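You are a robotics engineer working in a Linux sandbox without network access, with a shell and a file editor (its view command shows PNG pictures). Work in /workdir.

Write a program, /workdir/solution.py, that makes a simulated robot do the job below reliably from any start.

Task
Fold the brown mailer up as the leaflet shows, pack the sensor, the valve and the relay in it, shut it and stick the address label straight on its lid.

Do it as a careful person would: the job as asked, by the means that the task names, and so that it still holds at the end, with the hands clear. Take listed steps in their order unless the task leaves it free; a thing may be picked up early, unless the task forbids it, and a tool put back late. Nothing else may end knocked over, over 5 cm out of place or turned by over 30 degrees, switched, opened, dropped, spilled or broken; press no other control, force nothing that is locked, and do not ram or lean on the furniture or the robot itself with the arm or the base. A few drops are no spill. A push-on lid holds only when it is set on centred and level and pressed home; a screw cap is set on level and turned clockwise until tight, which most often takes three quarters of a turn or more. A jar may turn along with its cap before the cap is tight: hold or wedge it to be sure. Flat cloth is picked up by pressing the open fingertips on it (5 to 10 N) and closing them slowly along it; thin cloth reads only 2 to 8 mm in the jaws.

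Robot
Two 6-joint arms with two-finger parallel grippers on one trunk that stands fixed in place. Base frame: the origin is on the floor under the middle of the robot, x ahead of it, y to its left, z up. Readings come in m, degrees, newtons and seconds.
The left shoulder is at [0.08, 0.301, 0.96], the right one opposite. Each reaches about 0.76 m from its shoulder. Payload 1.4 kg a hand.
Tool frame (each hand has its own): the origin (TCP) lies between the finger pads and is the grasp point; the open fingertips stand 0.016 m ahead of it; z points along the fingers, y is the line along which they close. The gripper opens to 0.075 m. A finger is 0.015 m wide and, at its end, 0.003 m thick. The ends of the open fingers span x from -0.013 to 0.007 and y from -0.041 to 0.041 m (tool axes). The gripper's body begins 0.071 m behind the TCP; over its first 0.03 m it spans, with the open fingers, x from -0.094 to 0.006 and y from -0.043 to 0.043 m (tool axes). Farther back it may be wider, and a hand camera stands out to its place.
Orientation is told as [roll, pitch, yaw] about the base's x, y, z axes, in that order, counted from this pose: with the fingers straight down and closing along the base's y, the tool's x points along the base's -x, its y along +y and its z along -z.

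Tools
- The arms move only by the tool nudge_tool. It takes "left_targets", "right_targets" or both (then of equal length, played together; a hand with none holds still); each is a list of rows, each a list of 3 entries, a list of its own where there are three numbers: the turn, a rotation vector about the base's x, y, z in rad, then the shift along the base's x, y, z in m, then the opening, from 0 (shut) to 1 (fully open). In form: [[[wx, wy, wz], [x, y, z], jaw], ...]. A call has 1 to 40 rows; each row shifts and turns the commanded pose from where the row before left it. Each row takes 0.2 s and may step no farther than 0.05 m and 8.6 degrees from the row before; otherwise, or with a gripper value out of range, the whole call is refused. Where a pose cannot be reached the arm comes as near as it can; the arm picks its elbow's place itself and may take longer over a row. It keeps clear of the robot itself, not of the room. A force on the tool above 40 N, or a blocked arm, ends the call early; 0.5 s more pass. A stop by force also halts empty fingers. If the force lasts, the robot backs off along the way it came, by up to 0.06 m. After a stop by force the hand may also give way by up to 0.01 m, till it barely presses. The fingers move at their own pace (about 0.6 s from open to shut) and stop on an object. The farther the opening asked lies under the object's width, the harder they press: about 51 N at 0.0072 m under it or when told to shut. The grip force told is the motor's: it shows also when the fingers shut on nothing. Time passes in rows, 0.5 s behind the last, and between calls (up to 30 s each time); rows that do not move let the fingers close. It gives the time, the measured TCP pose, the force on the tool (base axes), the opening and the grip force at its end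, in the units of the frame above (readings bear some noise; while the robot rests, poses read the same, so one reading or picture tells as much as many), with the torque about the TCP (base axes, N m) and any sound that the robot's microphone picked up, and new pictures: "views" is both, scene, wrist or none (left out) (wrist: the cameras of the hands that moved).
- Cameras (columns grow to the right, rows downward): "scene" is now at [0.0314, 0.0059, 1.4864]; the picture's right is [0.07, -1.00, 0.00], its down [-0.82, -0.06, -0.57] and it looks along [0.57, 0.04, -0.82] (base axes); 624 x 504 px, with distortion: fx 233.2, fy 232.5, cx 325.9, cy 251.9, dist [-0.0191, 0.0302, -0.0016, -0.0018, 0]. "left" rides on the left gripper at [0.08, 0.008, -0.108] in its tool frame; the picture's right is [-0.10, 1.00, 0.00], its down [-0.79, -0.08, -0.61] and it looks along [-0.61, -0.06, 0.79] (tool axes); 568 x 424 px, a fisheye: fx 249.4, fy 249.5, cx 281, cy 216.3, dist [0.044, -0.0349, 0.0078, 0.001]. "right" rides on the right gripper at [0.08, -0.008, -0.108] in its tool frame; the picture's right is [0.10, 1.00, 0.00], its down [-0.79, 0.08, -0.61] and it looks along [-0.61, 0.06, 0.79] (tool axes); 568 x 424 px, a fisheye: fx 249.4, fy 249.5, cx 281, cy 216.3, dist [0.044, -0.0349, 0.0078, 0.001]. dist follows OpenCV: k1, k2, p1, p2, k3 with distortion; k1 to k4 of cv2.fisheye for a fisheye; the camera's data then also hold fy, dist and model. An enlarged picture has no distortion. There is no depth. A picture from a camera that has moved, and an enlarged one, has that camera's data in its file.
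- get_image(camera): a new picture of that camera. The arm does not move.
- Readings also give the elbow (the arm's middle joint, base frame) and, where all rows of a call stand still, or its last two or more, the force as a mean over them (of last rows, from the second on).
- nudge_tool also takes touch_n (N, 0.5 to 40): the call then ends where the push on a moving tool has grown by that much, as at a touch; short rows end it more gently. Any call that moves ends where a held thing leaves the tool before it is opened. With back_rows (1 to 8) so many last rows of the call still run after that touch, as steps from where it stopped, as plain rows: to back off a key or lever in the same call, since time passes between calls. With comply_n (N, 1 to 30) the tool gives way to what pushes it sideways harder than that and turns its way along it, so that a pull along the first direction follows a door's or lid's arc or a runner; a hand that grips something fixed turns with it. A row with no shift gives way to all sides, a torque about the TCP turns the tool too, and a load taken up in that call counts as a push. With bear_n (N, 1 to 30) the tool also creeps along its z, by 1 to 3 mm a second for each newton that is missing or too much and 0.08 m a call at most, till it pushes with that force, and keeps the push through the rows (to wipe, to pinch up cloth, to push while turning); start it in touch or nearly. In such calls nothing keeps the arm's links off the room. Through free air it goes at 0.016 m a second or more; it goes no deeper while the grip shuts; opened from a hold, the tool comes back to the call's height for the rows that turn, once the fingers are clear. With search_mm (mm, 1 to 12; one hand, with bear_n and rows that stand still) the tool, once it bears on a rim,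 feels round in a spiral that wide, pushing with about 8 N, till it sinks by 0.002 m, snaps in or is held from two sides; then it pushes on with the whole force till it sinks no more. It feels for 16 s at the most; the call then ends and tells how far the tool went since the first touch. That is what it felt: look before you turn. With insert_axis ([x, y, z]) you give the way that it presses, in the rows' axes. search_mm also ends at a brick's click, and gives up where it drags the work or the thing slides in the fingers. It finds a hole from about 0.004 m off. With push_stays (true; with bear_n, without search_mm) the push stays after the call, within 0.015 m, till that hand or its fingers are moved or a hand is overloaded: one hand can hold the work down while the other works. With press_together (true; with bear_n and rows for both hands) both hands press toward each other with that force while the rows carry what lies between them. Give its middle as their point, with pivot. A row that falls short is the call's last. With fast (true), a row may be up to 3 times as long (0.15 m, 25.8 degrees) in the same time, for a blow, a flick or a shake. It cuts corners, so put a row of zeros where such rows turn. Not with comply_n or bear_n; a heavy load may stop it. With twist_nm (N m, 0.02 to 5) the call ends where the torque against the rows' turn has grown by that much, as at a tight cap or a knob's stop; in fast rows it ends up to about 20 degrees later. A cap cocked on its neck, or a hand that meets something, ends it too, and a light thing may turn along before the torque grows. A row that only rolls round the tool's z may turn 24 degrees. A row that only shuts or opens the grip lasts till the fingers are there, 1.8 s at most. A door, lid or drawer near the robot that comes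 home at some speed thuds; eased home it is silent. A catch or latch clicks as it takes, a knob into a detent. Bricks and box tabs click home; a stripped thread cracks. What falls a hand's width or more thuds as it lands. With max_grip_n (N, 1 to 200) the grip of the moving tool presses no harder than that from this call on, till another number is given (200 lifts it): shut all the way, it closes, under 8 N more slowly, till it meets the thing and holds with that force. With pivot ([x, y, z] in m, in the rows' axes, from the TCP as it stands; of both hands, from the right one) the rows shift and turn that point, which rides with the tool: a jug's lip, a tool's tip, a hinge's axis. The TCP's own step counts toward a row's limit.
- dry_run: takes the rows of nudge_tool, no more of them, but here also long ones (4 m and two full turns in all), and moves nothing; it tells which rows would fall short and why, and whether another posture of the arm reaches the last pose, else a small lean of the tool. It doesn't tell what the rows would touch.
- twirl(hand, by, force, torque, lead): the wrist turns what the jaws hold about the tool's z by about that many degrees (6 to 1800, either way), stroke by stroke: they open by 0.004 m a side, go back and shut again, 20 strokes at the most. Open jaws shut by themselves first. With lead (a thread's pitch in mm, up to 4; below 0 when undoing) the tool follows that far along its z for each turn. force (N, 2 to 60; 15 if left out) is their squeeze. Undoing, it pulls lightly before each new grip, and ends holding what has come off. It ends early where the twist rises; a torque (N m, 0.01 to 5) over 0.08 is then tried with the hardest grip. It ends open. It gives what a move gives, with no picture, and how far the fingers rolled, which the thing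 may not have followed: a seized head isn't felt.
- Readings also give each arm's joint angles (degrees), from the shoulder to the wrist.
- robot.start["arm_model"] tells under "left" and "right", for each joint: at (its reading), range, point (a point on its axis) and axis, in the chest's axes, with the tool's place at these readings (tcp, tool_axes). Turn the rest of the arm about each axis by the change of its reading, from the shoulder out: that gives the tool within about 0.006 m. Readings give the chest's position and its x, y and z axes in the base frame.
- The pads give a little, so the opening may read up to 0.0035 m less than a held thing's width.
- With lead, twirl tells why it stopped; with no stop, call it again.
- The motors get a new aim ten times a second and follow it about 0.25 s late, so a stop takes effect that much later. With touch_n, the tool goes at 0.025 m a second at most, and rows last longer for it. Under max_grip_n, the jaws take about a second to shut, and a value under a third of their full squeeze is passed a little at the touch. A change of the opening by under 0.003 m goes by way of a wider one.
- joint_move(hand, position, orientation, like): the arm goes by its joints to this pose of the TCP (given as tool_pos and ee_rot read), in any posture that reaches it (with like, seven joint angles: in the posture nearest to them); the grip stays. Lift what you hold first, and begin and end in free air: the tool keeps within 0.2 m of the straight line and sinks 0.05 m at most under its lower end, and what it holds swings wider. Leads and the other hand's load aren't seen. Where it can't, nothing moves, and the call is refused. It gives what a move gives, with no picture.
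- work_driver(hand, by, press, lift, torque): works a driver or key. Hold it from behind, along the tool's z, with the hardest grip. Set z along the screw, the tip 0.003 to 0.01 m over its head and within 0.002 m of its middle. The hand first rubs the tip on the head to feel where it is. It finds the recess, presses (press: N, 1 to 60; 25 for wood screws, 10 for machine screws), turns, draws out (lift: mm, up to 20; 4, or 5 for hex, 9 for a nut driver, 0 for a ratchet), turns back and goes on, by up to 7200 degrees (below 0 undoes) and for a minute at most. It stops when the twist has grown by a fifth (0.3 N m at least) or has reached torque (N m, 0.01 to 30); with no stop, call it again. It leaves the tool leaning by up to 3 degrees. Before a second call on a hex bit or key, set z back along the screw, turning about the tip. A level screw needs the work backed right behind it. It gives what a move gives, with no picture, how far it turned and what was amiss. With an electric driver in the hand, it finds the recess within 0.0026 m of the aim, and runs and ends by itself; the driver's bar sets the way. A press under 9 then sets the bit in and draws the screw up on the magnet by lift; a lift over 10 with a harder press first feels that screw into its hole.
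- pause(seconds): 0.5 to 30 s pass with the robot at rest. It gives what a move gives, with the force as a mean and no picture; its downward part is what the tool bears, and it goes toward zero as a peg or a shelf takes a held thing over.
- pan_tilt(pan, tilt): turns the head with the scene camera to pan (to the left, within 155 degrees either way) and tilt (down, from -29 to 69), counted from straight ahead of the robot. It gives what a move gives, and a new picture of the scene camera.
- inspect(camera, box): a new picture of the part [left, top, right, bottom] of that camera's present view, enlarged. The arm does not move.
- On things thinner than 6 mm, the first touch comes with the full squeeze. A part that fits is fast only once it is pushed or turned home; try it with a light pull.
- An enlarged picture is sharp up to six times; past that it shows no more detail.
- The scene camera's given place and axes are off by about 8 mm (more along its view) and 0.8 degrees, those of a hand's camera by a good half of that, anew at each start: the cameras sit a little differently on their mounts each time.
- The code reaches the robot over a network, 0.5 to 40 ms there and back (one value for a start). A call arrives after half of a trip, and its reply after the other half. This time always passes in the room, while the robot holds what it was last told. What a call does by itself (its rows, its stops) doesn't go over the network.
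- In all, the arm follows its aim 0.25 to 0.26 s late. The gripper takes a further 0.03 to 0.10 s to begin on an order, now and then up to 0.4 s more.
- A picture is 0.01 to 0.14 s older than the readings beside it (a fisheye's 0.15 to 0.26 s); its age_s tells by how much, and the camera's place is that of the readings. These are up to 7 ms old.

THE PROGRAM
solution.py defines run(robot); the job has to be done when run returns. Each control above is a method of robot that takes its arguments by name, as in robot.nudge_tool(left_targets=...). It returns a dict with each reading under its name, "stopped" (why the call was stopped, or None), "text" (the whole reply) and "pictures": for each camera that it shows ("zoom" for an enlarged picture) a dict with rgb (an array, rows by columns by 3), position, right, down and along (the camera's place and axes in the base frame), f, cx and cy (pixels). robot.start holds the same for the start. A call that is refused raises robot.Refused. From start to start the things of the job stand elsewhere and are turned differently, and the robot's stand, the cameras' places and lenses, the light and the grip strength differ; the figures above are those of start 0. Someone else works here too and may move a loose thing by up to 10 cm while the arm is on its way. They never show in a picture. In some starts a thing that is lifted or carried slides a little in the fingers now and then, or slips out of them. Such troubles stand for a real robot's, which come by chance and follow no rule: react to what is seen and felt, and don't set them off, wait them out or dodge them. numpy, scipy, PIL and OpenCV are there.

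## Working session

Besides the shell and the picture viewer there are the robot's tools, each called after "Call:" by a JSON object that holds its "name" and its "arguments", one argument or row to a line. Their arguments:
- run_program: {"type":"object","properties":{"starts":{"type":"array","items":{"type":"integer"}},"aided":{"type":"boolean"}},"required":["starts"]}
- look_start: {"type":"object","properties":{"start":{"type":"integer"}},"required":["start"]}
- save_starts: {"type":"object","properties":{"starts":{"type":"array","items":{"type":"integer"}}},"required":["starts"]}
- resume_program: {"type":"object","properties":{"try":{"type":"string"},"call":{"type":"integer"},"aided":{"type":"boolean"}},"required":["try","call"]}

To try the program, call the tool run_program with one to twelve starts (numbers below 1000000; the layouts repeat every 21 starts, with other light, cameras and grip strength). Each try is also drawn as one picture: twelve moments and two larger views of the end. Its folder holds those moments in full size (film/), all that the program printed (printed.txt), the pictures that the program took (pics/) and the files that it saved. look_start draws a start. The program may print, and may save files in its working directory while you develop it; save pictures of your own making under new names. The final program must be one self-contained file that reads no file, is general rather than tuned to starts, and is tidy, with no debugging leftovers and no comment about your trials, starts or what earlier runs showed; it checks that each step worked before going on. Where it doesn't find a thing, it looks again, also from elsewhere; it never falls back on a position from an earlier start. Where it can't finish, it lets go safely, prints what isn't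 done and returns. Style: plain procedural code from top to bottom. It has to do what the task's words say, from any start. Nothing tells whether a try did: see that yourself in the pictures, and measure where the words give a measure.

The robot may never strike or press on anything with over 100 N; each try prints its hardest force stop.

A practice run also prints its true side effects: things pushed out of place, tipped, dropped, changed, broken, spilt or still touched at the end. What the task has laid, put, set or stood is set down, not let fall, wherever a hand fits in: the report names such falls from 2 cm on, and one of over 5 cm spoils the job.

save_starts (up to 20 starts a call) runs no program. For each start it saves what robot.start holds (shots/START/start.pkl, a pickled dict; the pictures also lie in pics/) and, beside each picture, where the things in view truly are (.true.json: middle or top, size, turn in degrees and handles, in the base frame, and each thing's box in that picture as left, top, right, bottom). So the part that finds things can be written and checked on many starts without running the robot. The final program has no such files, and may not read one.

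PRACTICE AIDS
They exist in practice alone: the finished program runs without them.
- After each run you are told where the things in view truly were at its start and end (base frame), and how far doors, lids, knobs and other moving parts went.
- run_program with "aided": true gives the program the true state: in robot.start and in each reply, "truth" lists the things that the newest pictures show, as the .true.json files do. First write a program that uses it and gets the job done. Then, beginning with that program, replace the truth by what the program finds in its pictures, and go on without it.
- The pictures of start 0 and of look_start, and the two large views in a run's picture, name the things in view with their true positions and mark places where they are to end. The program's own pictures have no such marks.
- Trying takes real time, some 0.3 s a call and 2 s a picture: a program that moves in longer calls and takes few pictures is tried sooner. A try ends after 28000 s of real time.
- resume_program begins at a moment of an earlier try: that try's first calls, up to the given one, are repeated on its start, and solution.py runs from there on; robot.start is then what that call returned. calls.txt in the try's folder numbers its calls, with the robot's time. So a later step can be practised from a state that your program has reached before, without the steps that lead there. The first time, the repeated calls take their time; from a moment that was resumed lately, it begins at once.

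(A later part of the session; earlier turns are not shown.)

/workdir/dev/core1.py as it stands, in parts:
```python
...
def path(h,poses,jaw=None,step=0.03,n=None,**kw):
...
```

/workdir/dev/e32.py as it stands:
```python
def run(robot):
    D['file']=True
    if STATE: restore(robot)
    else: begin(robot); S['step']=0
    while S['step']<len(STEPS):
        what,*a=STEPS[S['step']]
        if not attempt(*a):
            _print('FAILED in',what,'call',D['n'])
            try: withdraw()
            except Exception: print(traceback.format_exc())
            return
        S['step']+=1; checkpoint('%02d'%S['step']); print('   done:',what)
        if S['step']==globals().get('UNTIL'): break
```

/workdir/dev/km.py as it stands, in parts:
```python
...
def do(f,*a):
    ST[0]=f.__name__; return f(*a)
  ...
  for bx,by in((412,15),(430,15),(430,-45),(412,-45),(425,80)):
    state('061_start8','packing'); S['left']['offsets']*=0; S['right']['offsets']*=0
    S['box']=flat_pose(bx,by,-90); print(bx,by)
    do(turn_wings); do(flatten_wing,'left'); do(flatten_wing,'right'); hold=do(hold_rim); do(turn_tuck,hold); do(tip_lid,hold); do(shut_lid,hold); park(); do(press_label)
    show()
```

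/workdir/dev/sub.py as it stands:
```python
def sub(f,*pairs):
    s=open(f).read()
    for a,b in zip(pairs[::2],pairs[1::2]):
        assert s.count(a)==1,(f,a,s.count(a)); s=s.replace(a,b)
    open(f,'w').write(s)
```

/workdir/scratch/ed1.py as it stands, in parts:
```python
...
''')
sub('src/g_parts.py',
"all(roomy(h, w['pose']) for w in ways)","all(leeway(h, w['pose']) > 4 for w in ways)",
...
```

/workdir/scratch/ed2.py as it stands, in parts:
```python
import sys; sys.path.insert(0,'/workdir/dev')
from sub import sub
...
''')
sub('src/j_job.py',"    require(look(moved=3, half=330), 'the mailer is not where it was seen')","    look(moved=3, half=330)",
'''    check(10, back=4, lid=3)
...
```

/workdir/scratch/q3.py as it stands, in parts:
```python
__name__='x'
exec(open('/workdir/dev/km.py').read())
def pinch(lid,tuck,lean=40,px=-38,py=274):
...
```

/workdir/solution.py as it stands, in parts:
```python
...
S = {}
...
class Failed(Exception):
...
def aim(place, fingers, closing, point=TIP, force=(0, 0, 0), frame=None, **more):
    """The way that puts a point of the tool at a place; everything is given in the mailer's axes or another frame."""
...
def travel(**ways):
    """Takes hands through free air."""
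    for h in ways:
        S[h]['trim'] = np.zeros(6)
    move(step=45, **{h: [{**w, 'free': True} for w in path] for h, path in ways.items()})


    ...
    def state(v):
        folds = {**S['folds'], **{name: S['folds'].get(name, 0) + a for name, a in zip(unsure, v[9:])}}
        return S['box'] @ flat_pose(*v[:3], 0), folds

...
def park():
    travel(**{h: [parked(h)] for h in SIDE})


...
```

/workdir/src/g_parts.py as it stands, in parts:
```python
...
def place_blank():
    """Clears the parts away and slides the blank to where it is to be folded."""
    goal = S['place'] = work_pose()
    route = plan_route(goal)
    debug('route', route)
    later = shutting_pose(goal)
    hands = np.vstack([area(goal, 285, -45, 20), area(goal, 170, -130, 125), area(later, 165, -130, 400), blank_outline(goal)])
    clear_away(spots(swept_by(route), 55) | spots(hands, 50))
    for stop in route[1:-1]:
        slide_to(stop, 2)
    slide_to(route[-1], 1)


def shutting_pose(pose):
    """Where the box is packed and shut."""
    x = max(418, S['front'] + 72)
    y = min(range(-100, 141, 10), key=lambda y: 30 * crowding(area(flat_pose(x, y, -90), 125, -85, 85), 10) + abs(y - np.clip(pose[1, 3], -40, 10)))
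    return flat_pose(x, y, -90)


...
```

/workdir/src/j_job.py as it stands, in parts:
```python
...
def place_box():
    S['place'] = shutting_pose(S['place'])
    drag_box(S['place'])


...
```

```bash
cd /workdir; cat > scratch/ed3.py <<'P'
import sys; sys.path.insert(0,'/workdir/dev')
from sub import sub
sub('src/g_parts.py',"    later = shutting_pose(goal)\n","    later = S['later'] = shutting_pose(goal)\n",
"abs(y - np.clip(pose[1, 3], -40, 10))","abs(y - np.interp(pose[1, 3], [20, 60], [-30, 10]))")
sub('src/j_job.py',"S['place'] = shutting_pose(S['place'])","S['place'] = S['later']")
sub('dev/km.py',"do(shut_lid,hold); park(); do(press_label)","do(tuck_in,hold); do(press_lid,hold); ST[0]='see'; travel(left=[aim([-125,0,170],X-Z,Y)]); park(); S['pinch']=((0,-1),39,18,0); do(lay_label); park(); S['pinch']=((20,1),30,18,0); do(lay_label)",
"state('061_start8','packing');","state('062_start1','packing');")
P
python3 scratch/ed3.py; python3 dev/km.py; dev/mk.sh dev/e32.py; python3 -m pyflakes solution.py 2>&1 | head
```

```text
412 15
    ('turn_tuck', 'l') [2, [31, 38, 142, -86, 81, -88], -4, 132]
    ('lay_label', 'r') [4, [49, 15, 157, -51, 113, 114], -26, 65]
430 15
    ('turn_tuck', 'l') [4, [29, 39, 138, -84, 79, -88], 11, 132]
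    ('tuck_in', 'l') [2, [12, 50, 55, 86, 24, -65], 64, 77]
    ('lay_label', 'r') [5, [46, 31, 152, -63, 111, 113], -10, 65]
430 -45
    ('flatten_wing', 'r') [1, [-9, 54, 67, 87, 23, -115], 99, 86]
    ('turn_tuck', 'l') [3, [38, 45, 130, -85, 88, -90], 14, 125]
    ('lay_label', 'r') [11, [35, 20, 163, -65, 101, 107], -19, 65]
412 -45
    ('flatten_wing', 'r') [2, [-10, 50, 74, 85, 23, -116], 99, 86]
    ('turn_tuck', 'l') [4, [40, 42, 133, -84, 90, -89], -2, 128]
    ('lay_label', 'r') [8, [38, 15, 167, -62, 103, 108], -35, 65]
425 80
    ('flatten_wing', 'l') [-10, [-14, 57, 61, 98, 25, -124], 99, 86]
    ('turn_tuck', 'l') [3, [19, 35, 145, -85, 69, -88], 33, 136]
    ('tip_lid', 'l') [0, [-9, 33, 87, 70, 20, -118], 74, 111]
    ('tuck_in', 'l') [-14, [4, 52, 53, 102, 27, -83], 56, 77]
    ('lay_label', 'r') [0, [55, 34, 140, -52, 118, 118], -7, 65]
python3.13: No module named pyflakes
```

Call:
{"name": "run_program", "arguments": {
  "starts": [0,2,3,4,5,6,7,10,12,13,14,15],
  "aided": true
}}

```text
start 0: the program ran to its end; ended at 806 s after 401 calls; force stops 1, the hardest at 40 N; side effects: none; picture: runs/064_start0/film.png
truly, at the start (base frame, m): brown mailer middle [0.409, 0.076, 0.741], turned -54.0 degrees; sensor middle [0.376, 0.499, 0.748], turned 24.0 degrees; brown mailer inside top [0.413, 0.078, 0.743], turned -54.0 degrees; valve middle [0.571, 0.357, 0.749], turned 37.0 degrees; relay middle [0.295, 0.419, 0.75], turned 100.0 degrees; address label middle [0.511, -0.193, 0.815], turned -111.0 degrees; brown mailer left inner wall middle [0.293, 0.235, 0.741], turned to 0.0 degrees (shut 90.0, open 0.0); brown mailer left wall top middle [0.314, 0.207, 0.741], turned to 0.0 degrees (shut 90.0, open 0.0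); brown mailer left back ear middle [0.413, 0.223, 0.741], turned to 0.0 degrees (shut 90.0, open 0.0); brown mailer left outer wall middle [0.335, 0.178, 0.741], turned to -0.0 degrees (shut 90.0, open 0.0); brown mailer left lid wing middle [0.493, 0.269, 0.741], turned to 0.0 degrees (shut 90.0, open 0.0); brown mailer left front ear middle [0.268, 0.116, 0.741], turned to -0.0 degrees (shut 90.0, open 0.0); label feeder middle [0.546, -0.206, 0.777], turned -111.0 degrees; brown mailer back wall middle [0.483, 0.13, 0.741], turned to -0.0 degrees (shut 90.0, open 0.0); brown mailer lid middle [0.556, 0.183, 0.741], turned to -0.0 degrees (shut 90.0, open 0.0); brown mailer front wall middle [0.336, 0.022, 0.741], turned to 0.0 degrees (shut 90.0, open 0.0)
truly, at the end (base frame, m): brown mailer middle [0.394, 0.003, 0.741], turned -87.0 degrees; address label middle [0.409, -0.004, 0.806], turned -86.0 degrees; brown mailer left wall top middle [0.389, 0.093, 0.807], turned to 84.9 degrees (shut 90.0, open 0.0); brown mailer left front ear middle [0.353, 0.091, 0.775], turned to 89.5 degrees (shut 90.0, open 0.0); brown mailer left outer wall middle [0.389, 0.096, 0.774], turned to 89.5 degrees (shut 90.0, open 0.0); brown mailer left inner wall middle [0.389, 0.089, 0.775], turned to 94.4 degrees (shut 90.0, open 0.0); brown mailer left lid wing middle [0.398, 0.085, 0.78], turned to 89.2 degrees (shut 90.0, open 0.0); brown mailer left back ear middle [0.425, 0.095, 0.775], turned to 89.5 degrees (shut 90.0, open 0.0); brown mailer right wall top middle [0.398, -0.087, 0.807], turned to 88.6 degrees (shut 90.0, open 0.0); brown mailer right front ear middle [0.363, -0.089, 0.775], turned to 89.5 degrees (shut 90.0, open 0.0); brown mailer right outer wall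 middle [0.399, -0.091, 0.774], turned to 89.5 degrees (shut 90.0, open 0.0); label feeder middle [0.547, -0.206, 0.777], turned -111.0 degrees; brown mailer right inner wall middle [0.398, -0.083, 0.775], turned to 90.8 degrees (shut 90.0, open 0.0); brown mailer right lid wing middle [0.407, -0.078, 0.78], turned to 91.6 degrees (shut 90.0, open 0.0); brown mailer right back ear middle [0.434, -0.085, 0.775], turned to 89.5 degrees (shut 90.0, open 0.0); brown mailer lid middle [0.402, 0.003, 0.804], turned to 98.2 degrees (shut 90.0, open 0.0)
truly, parts that move: brown mailer left inner wall turns from 90 (shut) to 0 (open) degrees: 0 at the start, 0 to 112.2 on the way, 94.4 at the end; brown mailer left wall top turns from 90 (shut) to 0 (open) degrees: 0 at the start, 0 to 91 on the way, 84.9 at the end; brown mailer left back ear turns from 90 (shut) to 0 (open) degrees: 0 at the start, 0 to 172 on the way, 89.5 at the end; brown mailer left outer wall turns from 90 (shut) to 0 (open) degrees: -0 at the start, -0 to 90.4 on the way, 89.5 at the end; brown mailer left lid wing turns from 90 (shut) to 0 (open) degrees: 0 at the start, 0 to 172 on the way, 89.2 at the end; brown mailer left front ear turns from 90 (shut) to 0 (open) degrees: -0 at the start, -77.9 to 172 on the way, 89.5 at the end; brown mailer back wall turns from 90 (shut) to 0 (open) degrees: -0 at the start, -0.1 to 91.2 on the way, 84.1 at the end; brown mailer lid turns from 90 (shut) to 0 (open) degrees: -0 at the start, -23.1 to 98.2 on the way, 98.2 at the end
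401 The label lies 13 mm and 0.9 degrees off its place.

start 2: the program ran to its end; ended at 1070 s after 528 calls; force stops 1, the hardest at 40 N; side effects: none; picture: runs/064_start2/film.png
truly, at the start (base frame, m): brown mailer middle [0.354, 0.08, 0.741], turned -106.0 degrees; sensor middle [0.54, 0.234, 0.748], turned 23.0 degrees; brown mailer inside top [0.358, 0.079, 0.743], turned -106.0 degrees; valve middle [0.318, 0.438, 0.749], turned -50.0 degrees; relay middle [0.483, 0.371, 0.75], turned -16.0 degrees; address label middle [0.435, -0.265, 0.815], turned -116.0 degrees; brown mailer right front ear middle [0.235, -0.007, 0.741], turned to -0.0 degrees (shut 90.0, open 0.0); brown mailer right outer wall middle [0.319, -0.041, 0.741], turned to -0.0 degrees (shut 90.0, open 0.0); brown mailer left front ear middle [0.3, 0.217, 0.741], turned to -0.0 degrees (shut 90.0, open 0.0); brown mailer right wall top middle [0.31, -0.075, 0.741], turned to 0.0 degrees (shut 90.0, open 0.0); brown mailer right inner wall middle [0.3, -0.109, 0.741], turned to 0.0 degrees (shut 90.0, open 0.0); brown mailer front wall middle [0.267, 0.105, 0.741], turned to 0.0 degrees (shut 90.0, open 0.0); brown mailer left wall top middle [0.399, 0.236, 0.741], turned to 0.0 degrees (shut 90.0, open 0.0); brown mailer left inner wall middle [0.409, 0.27, 0.741], turned to 0.0 degrees (shut 90.0, open 0.0); brown mailer left outer wall middle [0.389, 0.201, 0.741], turned to -0.0 degrees (shut 90.0, open 0.0); brown mailer right back ear middle [0.409, -0.056, 0.741], turned to 0.0 degrees (shut 90.0, open 0.0)
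truly, at the end (base frame, m): brown mailer middle [0.402, 0.095, 0.741], turned -88.0 degrees; address label middle [0.361, -0.035, 0.815], turned -161.0 degrees; brown mailer left wall top middle [0.399, 0.185, 0.807], turned to 81.5 degrees (shut 90.0, open 0.0); brown mailer left outer wall middle [0.399, 0.189, 0.774], turned to 89.6 degrees (shut 90.0, open 0.0); brown mailer left inner wall middle [0.399, 0.182, 0.776], turned to 97.8 degrees (shut 90.0, open 0.0); brown mailer left lid wing middle [0.407, 0.177, 0.783], turned to 91.0 degrees (shut 90.0, open 0.0); brown mailer left back ear middle [0.435, 0.186, 0.775], turned to 89.7 degrees (shut 90.0, open 0.0); brown mailer tuck flap middle [0.349, 0.094, 0.778], turned to 83.7 degrees (shut 90.0, open 0.0); brown mailer front wall middle [0.343, 0.093, 0.774], turned to 90.9 degrees (shut 90.0, open 0.0); brown mailer lid middle [0.41, 0.096, 0.807], turned to 95.4 degrees (shut 90.0, open 0.0); label feeder middle [0.374, -0.072, 0.777], turned -160.0 degrees; brown mailer back wall middle [0.464, 0.097, 0.774], turned to 84.0 degrees (shut 90.0, open 0.0)
truly, parts that move: brown mailer right front ear turns from 90 (shut) to 0 (open) degrees: -0 at the start, -78.9 to 172 on the way, 89.5 at the end; brown mailer right outer wall turns from 90 (shut) to 0 (open) degrees: -0 at the start, -0.1 to 90.4 on the way, 89.7 at the end; brown mailer left front ear turns from 90 (shut) to 0 (open) degrees: -0 at the start, -78.9 to 172 on the way, 89.5 at the end; brown mailer right wall top turns from 90 (shut) to 0 (open) degrees: 0 at the start, 0 to 88.7 on the way, 79.3 at the end; brown mailer right inner wall turns from 90 (shut) to 0 (open) degrees: 0 at the start, 0 to 120.6 on the way, 100 at the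 end; brown mailer front wall turns from 90 (shut) to 0 (open) degrees: 0 at the start, 0 to 161.9 on the way, 90.9 at the end; brown mailer left wall top turns from 90 (shut) to 0 (open) degrees: 0 at the start, 0 to 88.1 on the way, 81.5 at the end; brown mailer left inner wall turns from 90 (shut) to 0 (open) degrees: 0 at the start, 0 to 116.7 on the way, 97.8 at the end
466 Trouble: the mailer does not look as it should
496 Trouble: the label is not to be seen on the lid
526 Trouble: the label is not to be seen on the lid
FAILED in sticking the label on call 526

start 3: the program ran to its end; ended at 1153 s after 577 calls; force stops 0; side effects: none; picture: runs/064_start3/film.png
truly, at the start (base frame, m): brown mailer middle [0.54, -0.035, 0.742], turned 41.0 degrees; sensor middle [0.515, 0.316, 0.748], turned 94.0 degrees; brown mailer inside top [0.537, -0.032, 0.743], turned 41.0 degrees; valve middle [0.604, 0.206, 0.749], turned 36.0 degrees; relay middle [0.438, 0.277, 0.75], turned 106.0 degrees; address label middle [0.356, -0.446, 0.815], turned -78.0 degrees; brown mailer left inner wall middle [0.39, -0.163, 0.742], turned to 0.0 degrees (shut 90.0, open 0.0); brown mailer left back ear middle [0.393, -0.042, 0.742], turned to -0.0 degrees (shut 90.0, open 0.0); brown mailer left wall top middle [0.417, -0.14, 0.741], turned to 0.0 degrees (shut 90.0, open 0.0); brown mailer left outer wall middle [0.444, -0.117, 0.742], turned to -0.0 degrees (shut 90.0, open 0.0); brown mailer left lid wing middle [0.341, 0.034, 0.742], turned to 0.1 degrees (shut 90.0, open 0.0); brown mailer left front ear middle [0.51, -0.179, 0.742], turned to -0.0 degrees (shut 90.0, open 0.0); brown mailer back wall middle [0.48, 0.034, 0.742], turned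 to -0.0 degrees (shut 90.0, open 0.0); brown mailer lid middle [0.422, 0.103, 0.742], turned to 0.0 degrees (shut 90.0, open 0.0); brown mailer tuck flap middle [0.366, 0.168, 0.742], turned to 0.0 degrees (shut 90.0, open 0.0); brown mailer front wall middle [0.599, -0.105, 0.742], turned to 0.0 degrees (shut 90.0, open 0.0)
truly, at the end (base frame, m): brown mailer middle [0.378, 0.031, 0.741], turned -91.0 degrees; address label middle [0.383, -0.093, 0.74], turned -89.0 degrees; label feeder middle [0.393, -0.438, 0.777], turned -79.0 degrees; brown mailer left wall top middle [0.379, 0.121, 0.807], turned to 87.1 degrees (shut 90.0, open 0.0); brown mailer left front ear middle [0.347, 0.122, 0.773], turned to 89.5 degrees (shut 90.0, open 0.0); brown mailer left outer wall middle [0.379, 0.125, 0.774], turned to 89.6 degrees (shut 90.0, open 0.0); brown mailer left inner wall middle [0.379, 0.118, 0.775], turned to 92.3 degrees (shut 90.0, open 0.0); brown mailer left lid wing middle [0.385, 0.113, 0.783], turned to 90.7 degrees (shut 90.0, open 0.0); brown mailer left back ear middle [0.414, 0.121, 0.774], turned to 89.5 degrees (shut 90.0, open 0.0); brown mailer right wall top middle [0.377, -0.059, 0.806], turned to 91.8 degrees (shut 90.0, open 0.0); brown mailer right front ear middle [0.344, -0.058, 0.773], turned to 89.5 degrees (shut 90.0, open 0.0); brown mailer right outer wall middle [0.377, -0.062, 0.774], turned to 89.6 degrees (shut 90.0, open 0.0); brown mailer right inner wall middle [0.377, -0.055, 0.774], turned to 87.5 degrees (shut 90.0, open 0.0); brown mailer right lid wing middle [0.383, -0.05, 0.783], turned to 91.2 degrees (shut 90.0, open 0.0); brown mailer right back ear middle [0.412, -0.059, 0.774], turned to 89.5 degrees (shut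 90.0, open 0.0); brown mailer tuck flap middle [0.325, 0.032, 0.778], turned to 85.4 degrees (shut 90.0, open 0.0)
truly, parts that move: brown mailer left inner wall turns from 90 (shut) to 0 (open) degrees: 0 at the start, 0 to 109.6 on the way, 92.3 at the end; brown mailer left back ear turns from 90 (shut) to 0 (open) degrees: -0 at the start, -0.1 to 172 on the way, 89.5 at the end; brown mailer left wall top turns from 90 (shut) to 0 (open) degrees: 0 at the start, 0 to 98.5 on the way, 87.1 at the end; brown mailer left outer wall turns from 90 (shut) to 0 (open) degrees: -0 at the start, -0 to 90.4 on the way, 89.6 at the end; brown mailer left lid wing turns from 90 (shut) to 0 (open) degrees: 0.1 at the start, 0.1 to 172 on the way, 90.7 at the end; brown mailer left front ear turns from 90 (shut) to 0 (open) degrees: -0 at the start, -77.6 to 172 on the way, 89.5 at the end; brown mailer back wall turns from 90 (shut) to 0 (open) degrees: -0 at the start, -1.5 to 91.2 on the way, 85.9 at the end; brown mailer lid turns from 90 (shut) to 0 (open) degrees: 0 at the start, -22.9 to 97.7 on the way, 93.8 at the end
419 Trouble: the lid does not stay shut
445 Trouble: the lid does not stay shut
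515 Trouble: the label is not to be seen on the lid
545 Trouble: the label is not to be seen on the lid
575 Trouble: the label is not to be seen on the lid
FAILED in sticking the label on call 575

start 4: the program ran to its end; ended at 840 s after 446 calls; force stops 0; side effects: none; picture: runs/064_start4/film.png
truly, at the start (base frame, m): brown mailer middle [0.434, -0.101, 0.741], turned -83.0 degrees; sensor middle [0.366, 0.317, 0.748], turned -36.0 degrees; brown mailer inside top [0.437, -0.1, 0.743], turned -83.0 degrees; valve middle [0.311, 0.195, 0.749], turned -79.0 degrees; relay middle [0.608, 0.121, 0.75], turned 1.0 degrees; address label middle [0.576, -0.438, 0.815], turned -63.0 degrees; brown mailer front wall middle [0.343, -0.112, 0.741], turned to 0.0 degrees (shut 90.0, open 0.0); brown mailer right front ear middle [0.359, -0.227, 0.741], turned to -0.0 degrees (shut 90.0, open 0.0); brown mailer left front ear middle [0.329, 0.003, 0.741], turned to -0.0 degrees (shut 90.0, open 0.0); brown mailer right outer wall middle [0.449, -0.226, 0.741], turned to -0.0 degrees (shut 90.0, open 0.0); brown mailer right wall top middle [0.454, -0.261, 0.741], turned to 0.0 degrees (shut 90.0, open 0.0); brown mailer right inner wall middle [0.458, -0.296, 0.741], turned to 0.0 degrees (shut 90.0, open 0.0); brown mailer left outer wall middle [0.418, 0.024, 0.741], turned to -0.0 degrees (shut 90.0, open 0.0); brown mailer back wall middle [0.524, -0.089, 0.741], turned to -0.0 degrees (shut 90.0, open 0.0); brown mailer left wall top middle [0.413, 0.06, 0.741], turned to 0.0 degrees (shut 90.0, open 0.0); brown mailer right back ear middle [0.538, -0.205, 0.741], turned to 0.0 degrees (shut 90.0, open 0.0)
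truly, at the end (base frame, m): brown mailer middle [0.35, -0.052, 0.741], turned -65.0 degrees; sensor middle [0.359, -0.044, 0.751], turned 25.0 degrees; brown mailer inside top [0.354, -0.05, 0.743], turned -65.0 degrees; valve middle [0.329, -0.001, 0.752], turned 24.0 degrees; relay middle [0.371, -0.098, 0.753], turned 29.0 degrees; address label middle [0.576, -0.438, 0.815], turned -63.0 degrees; brown mailer right front ear middle [0.344, -0.183, 0.773], turned to -4.2 degrees (shut 90.0, open 0.0); brown mailer right inner wall middle [0.43, -0.225, 0.763], turned to -0.1 degrees (shut 90.0, open 0.0); brown mailer right wall top middle [0.418, -0.198, 0.744], turned to 34.5 degrees (shut 90.0, open 0.0); brown mailer right outer wall middle [0.403, -0.166, 0.742], turned to 0.0 degrees (shut 90.0, open 0.0); brown mailer right lid wing middle [0.43, -0.106, 0.867], turned to 89.3 degrees (shut 90.0, open 0.0); brown mailer left lid wing middle [0.361, 0.043, 0.867], turned to 90.3 degrees (shut 90.0, open 0.0); brown mailer front wall middle [0.297, -0.076, 0.774], turned to 91.1 degrees (shut 90.0, open 0.0); brown mailer right back ear middle [0.42, -0.116, 0.775], turned to 95.7 degrees (shut 90.0, open 0.0); brown mailer left wall top middle [0.312, 0.03, 0.807], turned to 85.2 degrees (shut 90.0, open 0.0); brown mailer left back ear middle [0.345, 0.045, 0.775], turned to 89.5 degrees (shut 90.0, open 0.0)
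truly, parts that move: brown mailer front wall turns from 90 (shut) to 0 (open) degrees: 0 at the start, 0 to 153.5 on the way, 91.1 at the end; brown mailer right front ear turns from 90 (shut) to 0 (open) degrees: -0 at the start, -48.4 to 5.5 on the way, -4.2 at the end; brown mailer left front ear turns from 90 (shut) to 0 (open) degrees: -0 at the start, -48.4 to 172 on the way, 89.5 at the end; brown mailer right outer wall turns from 90 (shut) to 0 (open) degrees: -0 at the start, -0 to 3.3 on the way, 0 at the end; brown mailer right wall top turns from 90 (shut) to 0 (open) degrees: 0 at the start, 0 to 36.1 on the way, 34.5 at the end; brown mailer right inner wall turns from 90 (shut) to 0 (open) degrees: 0 at the start, -0.3 to 13.5 on the way, -0.1 at the end; brown mailer left outer wall turns from 90 (shut) to 0 (open) degrees: -0 at the start, -0.1 to 90.4 on the way, 89.6 at the end; brown mailer back wall turns from 90 (shut) to 0 (open) degrees: -0 at the start, -0.3 to 88.7 on the way, 83.8 at the end
436 Trouble: the mailer does not look as it should
440 Trouble: the mailer does not look as it should
444 Trouble: the mailer does not look as it should
FAILED in the tuck flap call 444

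start 5: the program ran to its end; ended at 911 s after 468 calls; force stops 3, the hardest at 40 N; side effects: none; picture: runs/064_start5/film.png
truly, at the start (base frame, m): brown mailer middle [0.375, -0.156, 0.741], turned -58.0 degrees; sensor middle [0.358, 0.171, 0.748], turned 119.0 degrees; brown mailer inside top [0.378, -0.154, 0.743], turned -58.0 degrees; valve middle [0.507, 0.277, 0.749], turned -22.0 degrees; relay middle [0.504, 0.167, 0.75], turned 134.0 degrees; address label middle [0.546, -0.409, 0.815], turned -54.0 degrees; brown mailer front wall middle [0.297, -0.204, 0.741], turned to 0.0 degrees (shut 90.0, open 0.0); brown mailer right front ear middle [0.36, -0.302, 0.741], turned to -0.0 degrees (shut 90.0, open 0.0); brown mailer right outer wall middle [0.441, -0.263, 0.741], turned to -0.0 degrees (shut 90.0, open 0.0); brown mailer left front ear middle [0.237, -0.105, 0.741], turned to -0.0 degrees (shut 90.0, open 0.0); brown mailer back wall middle [0.452, -0.107, 0.741], turned to -0.0 degrees (shut 90.0, open 0.0); brown mailer left outer wall middle [0.308, -0.049, 0.741], turned to -0.0 degrees (shut 90.0, open 0.0); brown mailer right wall top middle [0.46, -0.293, 0.741], turned to 0.0 degrees (shut 90.0, open 0.0); brown mailer right back ear middle [0.513, -0.207, 0.741], turned to 0.0 degrees (shut 90.0, open 0.0); brown mailer left wall top middle [0.289, -0.019, 0.741], turned to 0.0 degrees (shut 90.0, open 0.0); brown mailer right inner wall middle [0.479, -0.323, 0.741], turned to 0.0 degrees (shut 90.0, open 0.0)
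truly, at the end (base frame, m): brown mailer middle [0.402, -0.02, 0.741], turned -93.0 degrees; address label middle [0.409, -0.041, 0.806], turned -93.0 degrees; brown mailer right wall top middle [0.396, -0.11, 0.807], turned to 88.3 degrees (shut 90.0, open 0.0); label feeder middle [0.576, -0.387, 0.777], turned -54.0 degrees; brown mailer right front ear middle [0.363, -0.108, 0.773], turned to 89.5 degrees (shut 90.0, open 0.0); brown mailer right outer wall middle [0.396, -0.113, 0.774], turned to 89.6 degrees (shut 90.0, open 0.0); brown mailer right inner wall middle [0.396, -0.106, 0.775], turned to 91.1 degrees (shut 90.0, open 0.0); brown mailer right lid wing middle [0.402, -0.101, 0.78], turned to 91.5 degrees (shut 90.0, open 0.0); brown mailer right back ear middle [0.43, -0.112, 0.774], turned to 89.5 degrees (shut 90.0, open 0.0); brown mailer left wall top middle [0.407, 0.07, 0.807], turned to 87.9 degrees (shut 90.0, open 0.0); brown mailer left front ear middle [0.374, 0.072, 0.773], turned to 89.5 degrees (shut 90.0, open 0.0); brown mailer left outer wall middle [0.407, 0.074, 0.774], turned to 89.6 degrees (shut 90.0, open 0.0); brown mailer left inner wall middle [0.407, 0.067, 0.775], turned to 91.5 degrees (shut 90.0, open 0.0); brown mailer left lid wing middle [0.411, 0.062, 0.78], turned to 90.8 degrees (shut 90.0, open 0.0); brown mailer left back ear middle [0.441, 0.068, 0.774], turned to 89.5 degrees (shut 90.0, open 0.0); brown mailer lid middle [0.406, -0.02, 0.804], turned to 94.6 degrees (shut 90.0, open 0.0)
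truly, parts that move: brown mailer front wall turns from 90 (shut) to 0 (open) degrees: 0 at the start, 0 to 161.8 on the way, 89.3 at the end; brown mailer right front ear turns from 90 (shut) to 0 (open) degrees: -0 at the start, -78.8 to 172 on the way, 89.5 at the end; brown mailer right outer wall turns from 90 (shut) to 0 (open) degrees: -0 at the start, -0 to 90.4 on the way, 89.6 at the end; brown mailer left front ear turns from 90 (shut) to 0 (open) degrees: -0 at the start, -78.8 to 172 on the way, 89.5 at the end; brown mailer back wall turns from 90 (shut) to 0 (open) degrees: -0 at the start, -0.1 to 91.1 on the way, 87.4 at the end; brown mailer left outer wall turns from 90 (shut) to 0 (open) degrees: -0 at the start, -0 to 90.4 on the way, 89.6 at the end; brown mailer right wall top turns from 90 (shut) to 0 (open) degrees: 0 at the start, 0 to 90.6 on the way, 88.3 at the end; brown mailer right back ear turns from 90 (shut) to 0 (open) degrees: 0 at the start, 0 to 172 on the way, 89.5 at the end
203 Trouble: a move ended short: stopped in row 1 (left hand): the force on the tool passed its limit a
468 The label lies 8 mm and 0.8 degrees off its place.

start 6: the program ran to its end; ended at 1321 s after 703 calls; force stops 0; side effects: none; picture: runs/064_start6/film.png
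truly, at the start (base frame, m): brown mailer middle [0.448, -0.119, 0.741], turned 51.0 degrees; sensor middle [0.36, 0.202, 0.748], turned 98.0 degrees; brown mailer inside top [0.445, -0.116, 0.743], turned 51.0 degrees; valve middle [0.519, 0.158, 0.749], turned 111.0 degrees; relay middle [0.578, 0.236, 0.75], turned -174.0 degrees; address label middle [0.571, -0.378, 0.815], turned -83.0 degrees; brown mailer left inner wall middle [0.323, -0.271, 0.741], turned to 0.0 degrees (shut 90.0, open 0.0); brown mailer left wall top middle [0.345, -0.244, 0.741], turned to 0.0 degrees (shut 90.0, open 0.0); brown mailer left front ear middle [0.444, -0.266, 0.741], turned to -0.0 degrees (shut 90.0, open 0.0); label feeder middle [0.608, -0.373, 0.777], turned -83.0 degrees; brown mailer left outer wall middle [0.368, -0.216, 0.741], turned to -0.0 degrees (shut 90.0, open 0.0); brown mailer left back ear middle [0.305, -0.152, 0.741], turned to 0.0 degrees (shut 90.0, open 0.0); brown mailer front wall middle [0.519, -0.177, 0.741], turned to 0.0 degrees (shut 90.0, open 0.0)
truly, at the end (base frame, m): brown mailer middle [0.448, -0.119, 0.741], turned 51.0 degrees; sensor middle [0.36, 0.202, 0.748], turned 98.0 degrees; brown mailer inside top [0.445, -0.116, 0.743], turned 51.0 degrees; valve middle [0.519, 0.158, 0.749], turned 111.0 degrees; relay middle [0.578, 0.236, 0.75], turned -174.0 degrees; address label middle [0.571, -0.378, 0.815], turned -83.0 degrees; brown mailer left inner wall middle [0.323, -0.271, 0.741], turned to 0.0 degrees (shut 90.0, open 0.0); brown mailer left wall top middle [0.345, -0.244, 0.741], turned to 0.0 degrees (shut 90.0, open 0.0); brown mailer left outer wall middle [0.368, -0.216, 0.741], turned to -0.0 degrees (shut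 90.0, open 0.0); brown mailer left front ear middle [0.444, -0.266, 0.741], turned to -0.0 degrees (shut 90.0, open 0.0); brown mailer left back ear middle [0.305, -0.152, 0.741], turned to 0.0 degrees (shut 90.0, open 0.0); brown mailer left lid wing middle [0.24, -0.086, 0.741], turned to 0.0 degrees (shut 90.0, open 0.0); label feeder middle [0.608, -0.373, 0.777], turned -83.0 degrees; brown mailer front wall middle [0.519, -0.177, 0.741], turned to 0.0 degrees (shut 90.0, open 0.0); brown mailer back wall middle [0.377, -0.061, 0.741], turned to -0.0 degrees (shut 90.0, open 0.0); brown mailer right lid wing middle [0.374, 0.078, 0.741], turned to 0.0 degrees (shut 90.0, open 0.0)
truly, parts that move: brown mailer left inner wall turns from 90 (shut) to 0 (open) degrees: 0 at the start, 0 to 0 on the way, 0 at the end; brown mailer left wall top turns from 90 (shut) to 0 (open) degrees: 0 at the start, 0 to 0 on the way, 0 at the end; brown mailer left front ear turns from 90 (shut) to 0 (open) degrees: -0 at the start, -0 to -0 on the way, -0 at the end; brown mailer left outer wall turns from 90 (shut) to 0 (open) degrees: -0 at the start, -0 to -0 on the way, -0 at the end; brown mailer left back ear turns from 90 (shut) to 0 (open) degrees: 0 at the start, 0 to 0 on the way, 0 at the end; brown mailer front wall turns from 90 (shut) to 0 (open) degrees: 0 at the start, 0 to 0 on the way, 0 at the end; brown mailer back wall turns from 90 (shut) to 0 (open) degrees: -0 at the start, -0 to -0 on the way, -0 at the end; brown mailer lid turns from 90 (shut) to 0 (open) degrees: -0 at the start, -0 to -0 on the way, -0 at the end
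253 Trouble: the parts cannot be cleared away
477 Trouble: the parts cannot be cleared away
701 Trouble: the parts cannot be cleared away
FAILED in placing the blank call 701

start 7: the program ran to its end; ended at 829 s after 423 calls; force stops 0; side effects: none; picture: runs/064_start7/film.png
truly, at the start (base frame, m): brown mailer middle [0.338, -0.001, 0.741], turned -98.0 degrees; sensor middle [0.521, 0.182, 0.748], turned -88.0 degrees; brown mailer inside top [0.342, -0.001, 0.743], turned -98.0 degrees; valve middle [0.513, 0.368, 0.749], turned 58.0 degrees; relay middle [0.464, 0.457, 0.75], turned -83.0 degrees; address label middle [0.506, -0.354, 0.815], turned -60.0 degrees; brown mailer front wall middle [0.248, 0.012, 0.741], turned to 0.0 degrees (shut 90.0, open 0.0); brown mailer right front ear middle [0.233, -0.103, 0.741], turned to -0.0 degrees (shut 90.0, open 0.0); brown mailer right outer wall middle [0.321, -0.126, 0.741], turned to -0.0 degrees (shut 90.0, open 0.0); brown mailer left inner wall middle [0.366, 0.194, 0.741], turned to 0.0 degrees (shut 90.0, open 0.0); brown mailer right wall top middle [0.315, -0.161, 0.741], turned to 0.0 degrees (shut 90.0, open 0.0); brown mailer left wall top middle [0.361, 0.159, 0.741], turned to 0.0 degrees (shut 90.0, open 0.0); brown mailer left front ear middle [0.265, 0.127, 0.741], turned to -0.0 degrees (shut 90.0, open 0.0); brown mailer back wall middle [0.429, -0.014, 0.741], turned to -0.0 degrees (shut 90.0, open 0.0); brown mailer right inner wall middle [0.31, -0.196, 0.741], turned to 0.0 degrees (shut 90.0, open 0.0); brown mailer left outer wall middle [0.356, 0.124, 0.741], turned to -0.0 degrees (shut 90.0, open 0.0)
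truly, at the end (base frame, m): brown mailer middle [0.397, -0.001, 0.741], turned -94.0 degrees; address label middle [0.4, -0.024, 0.81], turned -95.0 degrees; label feeder middle [0.539, -0.335, 0.777], turned -60.0 degrees; brown mailer right wall top middle [0.39, -0.091, 0.807], turned to 89.1 degrees (shut 90.0, open 0.0); brown mailer right outer wall middle [0.39, -0.095, 0.774], turned to 89.6 degrees (shut 90.0, open 0.0); brown mailer left wall top middle [0.404, 0.088, 0.807], turned to 88.8 degrees (shut 90.0, open 0.0); brown mailer right inner wall middle [0.391, -0.088, 0.775], turned to 90.2 degrees (shut 90.0, open 0.0); brown mailer right lid wing middle [0.396, -0.083, 0.784], turned to 91.3 degrees (shut 90.0, open 0.0); brown mailer right back ear middle [0.425, -0.094, 0.775], turned to 89.7 degrees (shut 90.0, open 0.0); brown mailer left outer wall middle [0.404, 0.092, 0.774], turned to 89.6 degrees (shut 90.0, open 0.0); brown mailer left inner wall middle [0.404, 0.085, 0.775], turned to 90.6 degrees (shut 90.0, open 0.0); brown mailer left lid wing middle [0.408, 0.08, 0.784], turned to 90.3 degrees (shut 90.0, open 0.0); brown mailer left back ear middle [0.439, 0.086, 0.775], turned to 89.8 degrees (shut 90.0, open 0.0); brown mailer lid middle [0.403, -0.002, 0.808], turned to 92.6 degrees (shut 90.0, open 0.0); brown mailer tuck flap middle [0.344, 0.003, 0.781], turned to 86.7 degrees (shut 90.0, open 0.0); brown mailer front wall middle [0.339, 0.003, 0.774], turned to 90.9 degrees (shut 90.0, open 0.0)
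truly, parts that move: brown mailer front wall turns from 90 (shut) to 0 (open) degrees: 0 at the start, 0 to 161.6 on the way, 90.9 at the end; brown mailer right front ear turns from 90 (shut) to 0 (open) degrees: -0 at the start, -78.6 to 172 on the way, 89.5 at the end; brown mailer right outer wall turns from 90 (shut) to 0 (open) degrees: -0 at the start, -0 to 90.4 on the way, 89.6 at the end; brown mailer left inner wall turns from 90 (shut) to 0 (open) degrees: 0 at the start, 0 to 112.2 on the way, 90.6 at the end; brown mailer right wall top turns from 90 (shut) to 0 (open) degrees: 0 at the start, 0 to 98.9 on the way, 89.1 at the end; brown mailer left wall top turns from 90 (shut) to 0 (open) degrees: 0 at the start, 0 to 90.4 on the way, 88.8 at the end; brown mailer left front ear turns from 90 (shut) to 0 (open) degrees: -0 at the start, -78.6 to 172 on the way, 89.5 at the end; brown mailer back wall turns from 90 (shut) to 0 (open) degrees: -0 at the start, -1.9 to 91.1 on the way, 85.8 at the end
423 The label lies 5 mm and 0.6 degrees off its place.

start 10: the program ran to its end; ended at 1114 s after 624 calls; force stops 0; side effects: none; picture: runs/064_start10/film.png
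truly, at the start (base frame, m): brown mailer middle [0.495, 0.05, 0.741], turned 144.0 degrees; sensor middle [0.477, 0.463, 0.748], turned -39.0 degrees; brown mailer inside top [0.493, 0.046, 0.743], turned 144.0 degrees; valve middle [0.413, 0.331, 0.749], turned 20.0 degrees; relay middle [0.593, 0.321, 0.75], turned 124.0 degrees; address label middle [0.558, -0.38, 0.815], turned -82.0 degrees; brown mailer right lid wing middle [0.302, -0.036, 0.741], turned to -0.0 degrees (shut 90.0, open 0.0); brown mailer right back ear middle [0.348, 0.045, 0.741], turned to -0.0 degrees (shut 90.0, open 0.0); brown mailer lid middle [0.389, -0.098, 0.741], turned to -0.0 degrees (shut 90.0, open 0.0); brown mailer tuck flap middle [0.338, -0.167, 0.741], turned to -0.0 degrees (shut 90.0, open 0.0); brown mailer back wall middle [0.441, -0.025, 0.741], turned to -0.0 degrees (shut 90.0, open 0.0); brown mailer right outer wall middle [0.393, 0.123, 0.741], turned to -0.0 degrees (shut 90.0, open 0.0); brown mailer right wall top middle [0.364, 0.144, 0.741], turned to -0.0 degrees (shut 90.0, open 0.0); brown mailer right inner wall middle [0.335, 0.165, 0.741], turned to -0.0 degrees (shut 90.0, open 0.0); brown mailer left lid wing middle [0.474, -0.16, 0.741], turned to 0.0 degrees (shut 90.0, open 0.0); brown mailer left back ear middle [0.536, -0.092, 0.741], turned to 0.0 degrees (shut 90.0, open 0.0)
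truly, at the end (base frame, m): brown mailer middle [0.431, -0.02, 0.741], turned -87.0 degrees; sensor middle [0.442, -0.019, 0.751], turned 4.0 degrees; brown mailer inside top [0.435, -0.019, 0.743], turned -87.0 degrees; valve middle [0.436, 0.031, 0.752], turned 4.0 degrees; relay middle [0.442, -0.076, 0.753], turned -177.0 degrees; address label middle [0.553, -0.398, 0.815], turned -72.0 degrees; brown mailer right wall top middle [0.437, -0.159, 0.791], turned to 35.6 degrees (shut 90.0, open 0.0); brown mailer right inner wall middle [0.436, -0.134, 0.812], turned to 65.2 degrees (shut 90.0, open 0.0); brown mailer left inner wall middle [0.424, 0.117, 0.817], turned to 53.1 degrees (shut 90.0, open 0.0); brown mailer left wall top middle [0.424, 0.127, 0.784], turned to 20.1 degrees (shut 90.0, open 0.0); brown mailer right front ear middle [0.4, -0.111, 0.774], turned to 90.8 degrees (shut 90.0, open 0.0); brown mailer right outer wall middle [0.436, -0.136, 0.765], turned to 44.9 degrees (shut 90.0, open 0.0); label feeder middle [0.589, -0.387, 0.777], turned -72.0 degrees; brown mailer left outer wall middle [0.425, 0.099, 0.761], turned to 37.5 degrees (shut 90.0, open 0.0); brown mailer left front ear middle [0.392, 0.069, 0.774], turned to 90.1 degrees (shut 90.0, open 0.0); brown mailer right back ear middle [0.504, -0.106, 0.781], turned to 91.2 degrees (shut 90.0, open 0.0)
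truly, parts that move: brown mailer right lid wing turns from 90 (shut) to 0 (open) degrees: -0 at the start, -0 to 0.4 on the way, -0 at the end; brown mailer right back ear turns from 90 (shut) to 0 (open) degrees: -0 at the start, -0 to 172 on the way, 91.2 at the end; brown mailer lid turns from 90 (shut) to 0 (open) degrees: -0 at the start, -0.9 to 0.1 on the way, -0.9 at the end; brown mailer tuck flap turns from 90 (shut) to 0 (open) degrees: -0 at the start, -0 to 0.2 on the way, 0.1 at the end; brown mailer back wall turns from 90 (shut) to 0 (open) degrees: -0 at the start, -0.2 to 82.7 on the way, 35.5 at the end; brown mailer right outer wall turns from 90 (shut) to 0 (open) degrees: -0 at the start, -0 to 90.5 on the way, 44.9 at the end; brown mailer right wall top turns from 90 (shut) to 0 (open) degrees: -0 at the start, -0.1 to 70 on the way, 35.6 at the end; brown mailer right inner wall turns from 90 (shut) to 0 (open) degrees: -0 at the start, -0.1 to 120.5 on the way, 65.2 at the end
251 Trouble: a side wall does not stay down
385 Trouble: the valve cannot be packed
455 Trouble: the valve cannot be packed
600 Trouble: the fingers have missed a wing
611 Trouble: the fingers have missed a wing
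622 Trouble: the fingers have missed a wing
FAILED in the wings call 622

start 12: the program ran to its end; ended at 890 s after 450 calls; force stops 0; side effects: none; picture: runs/064_start12/film.png
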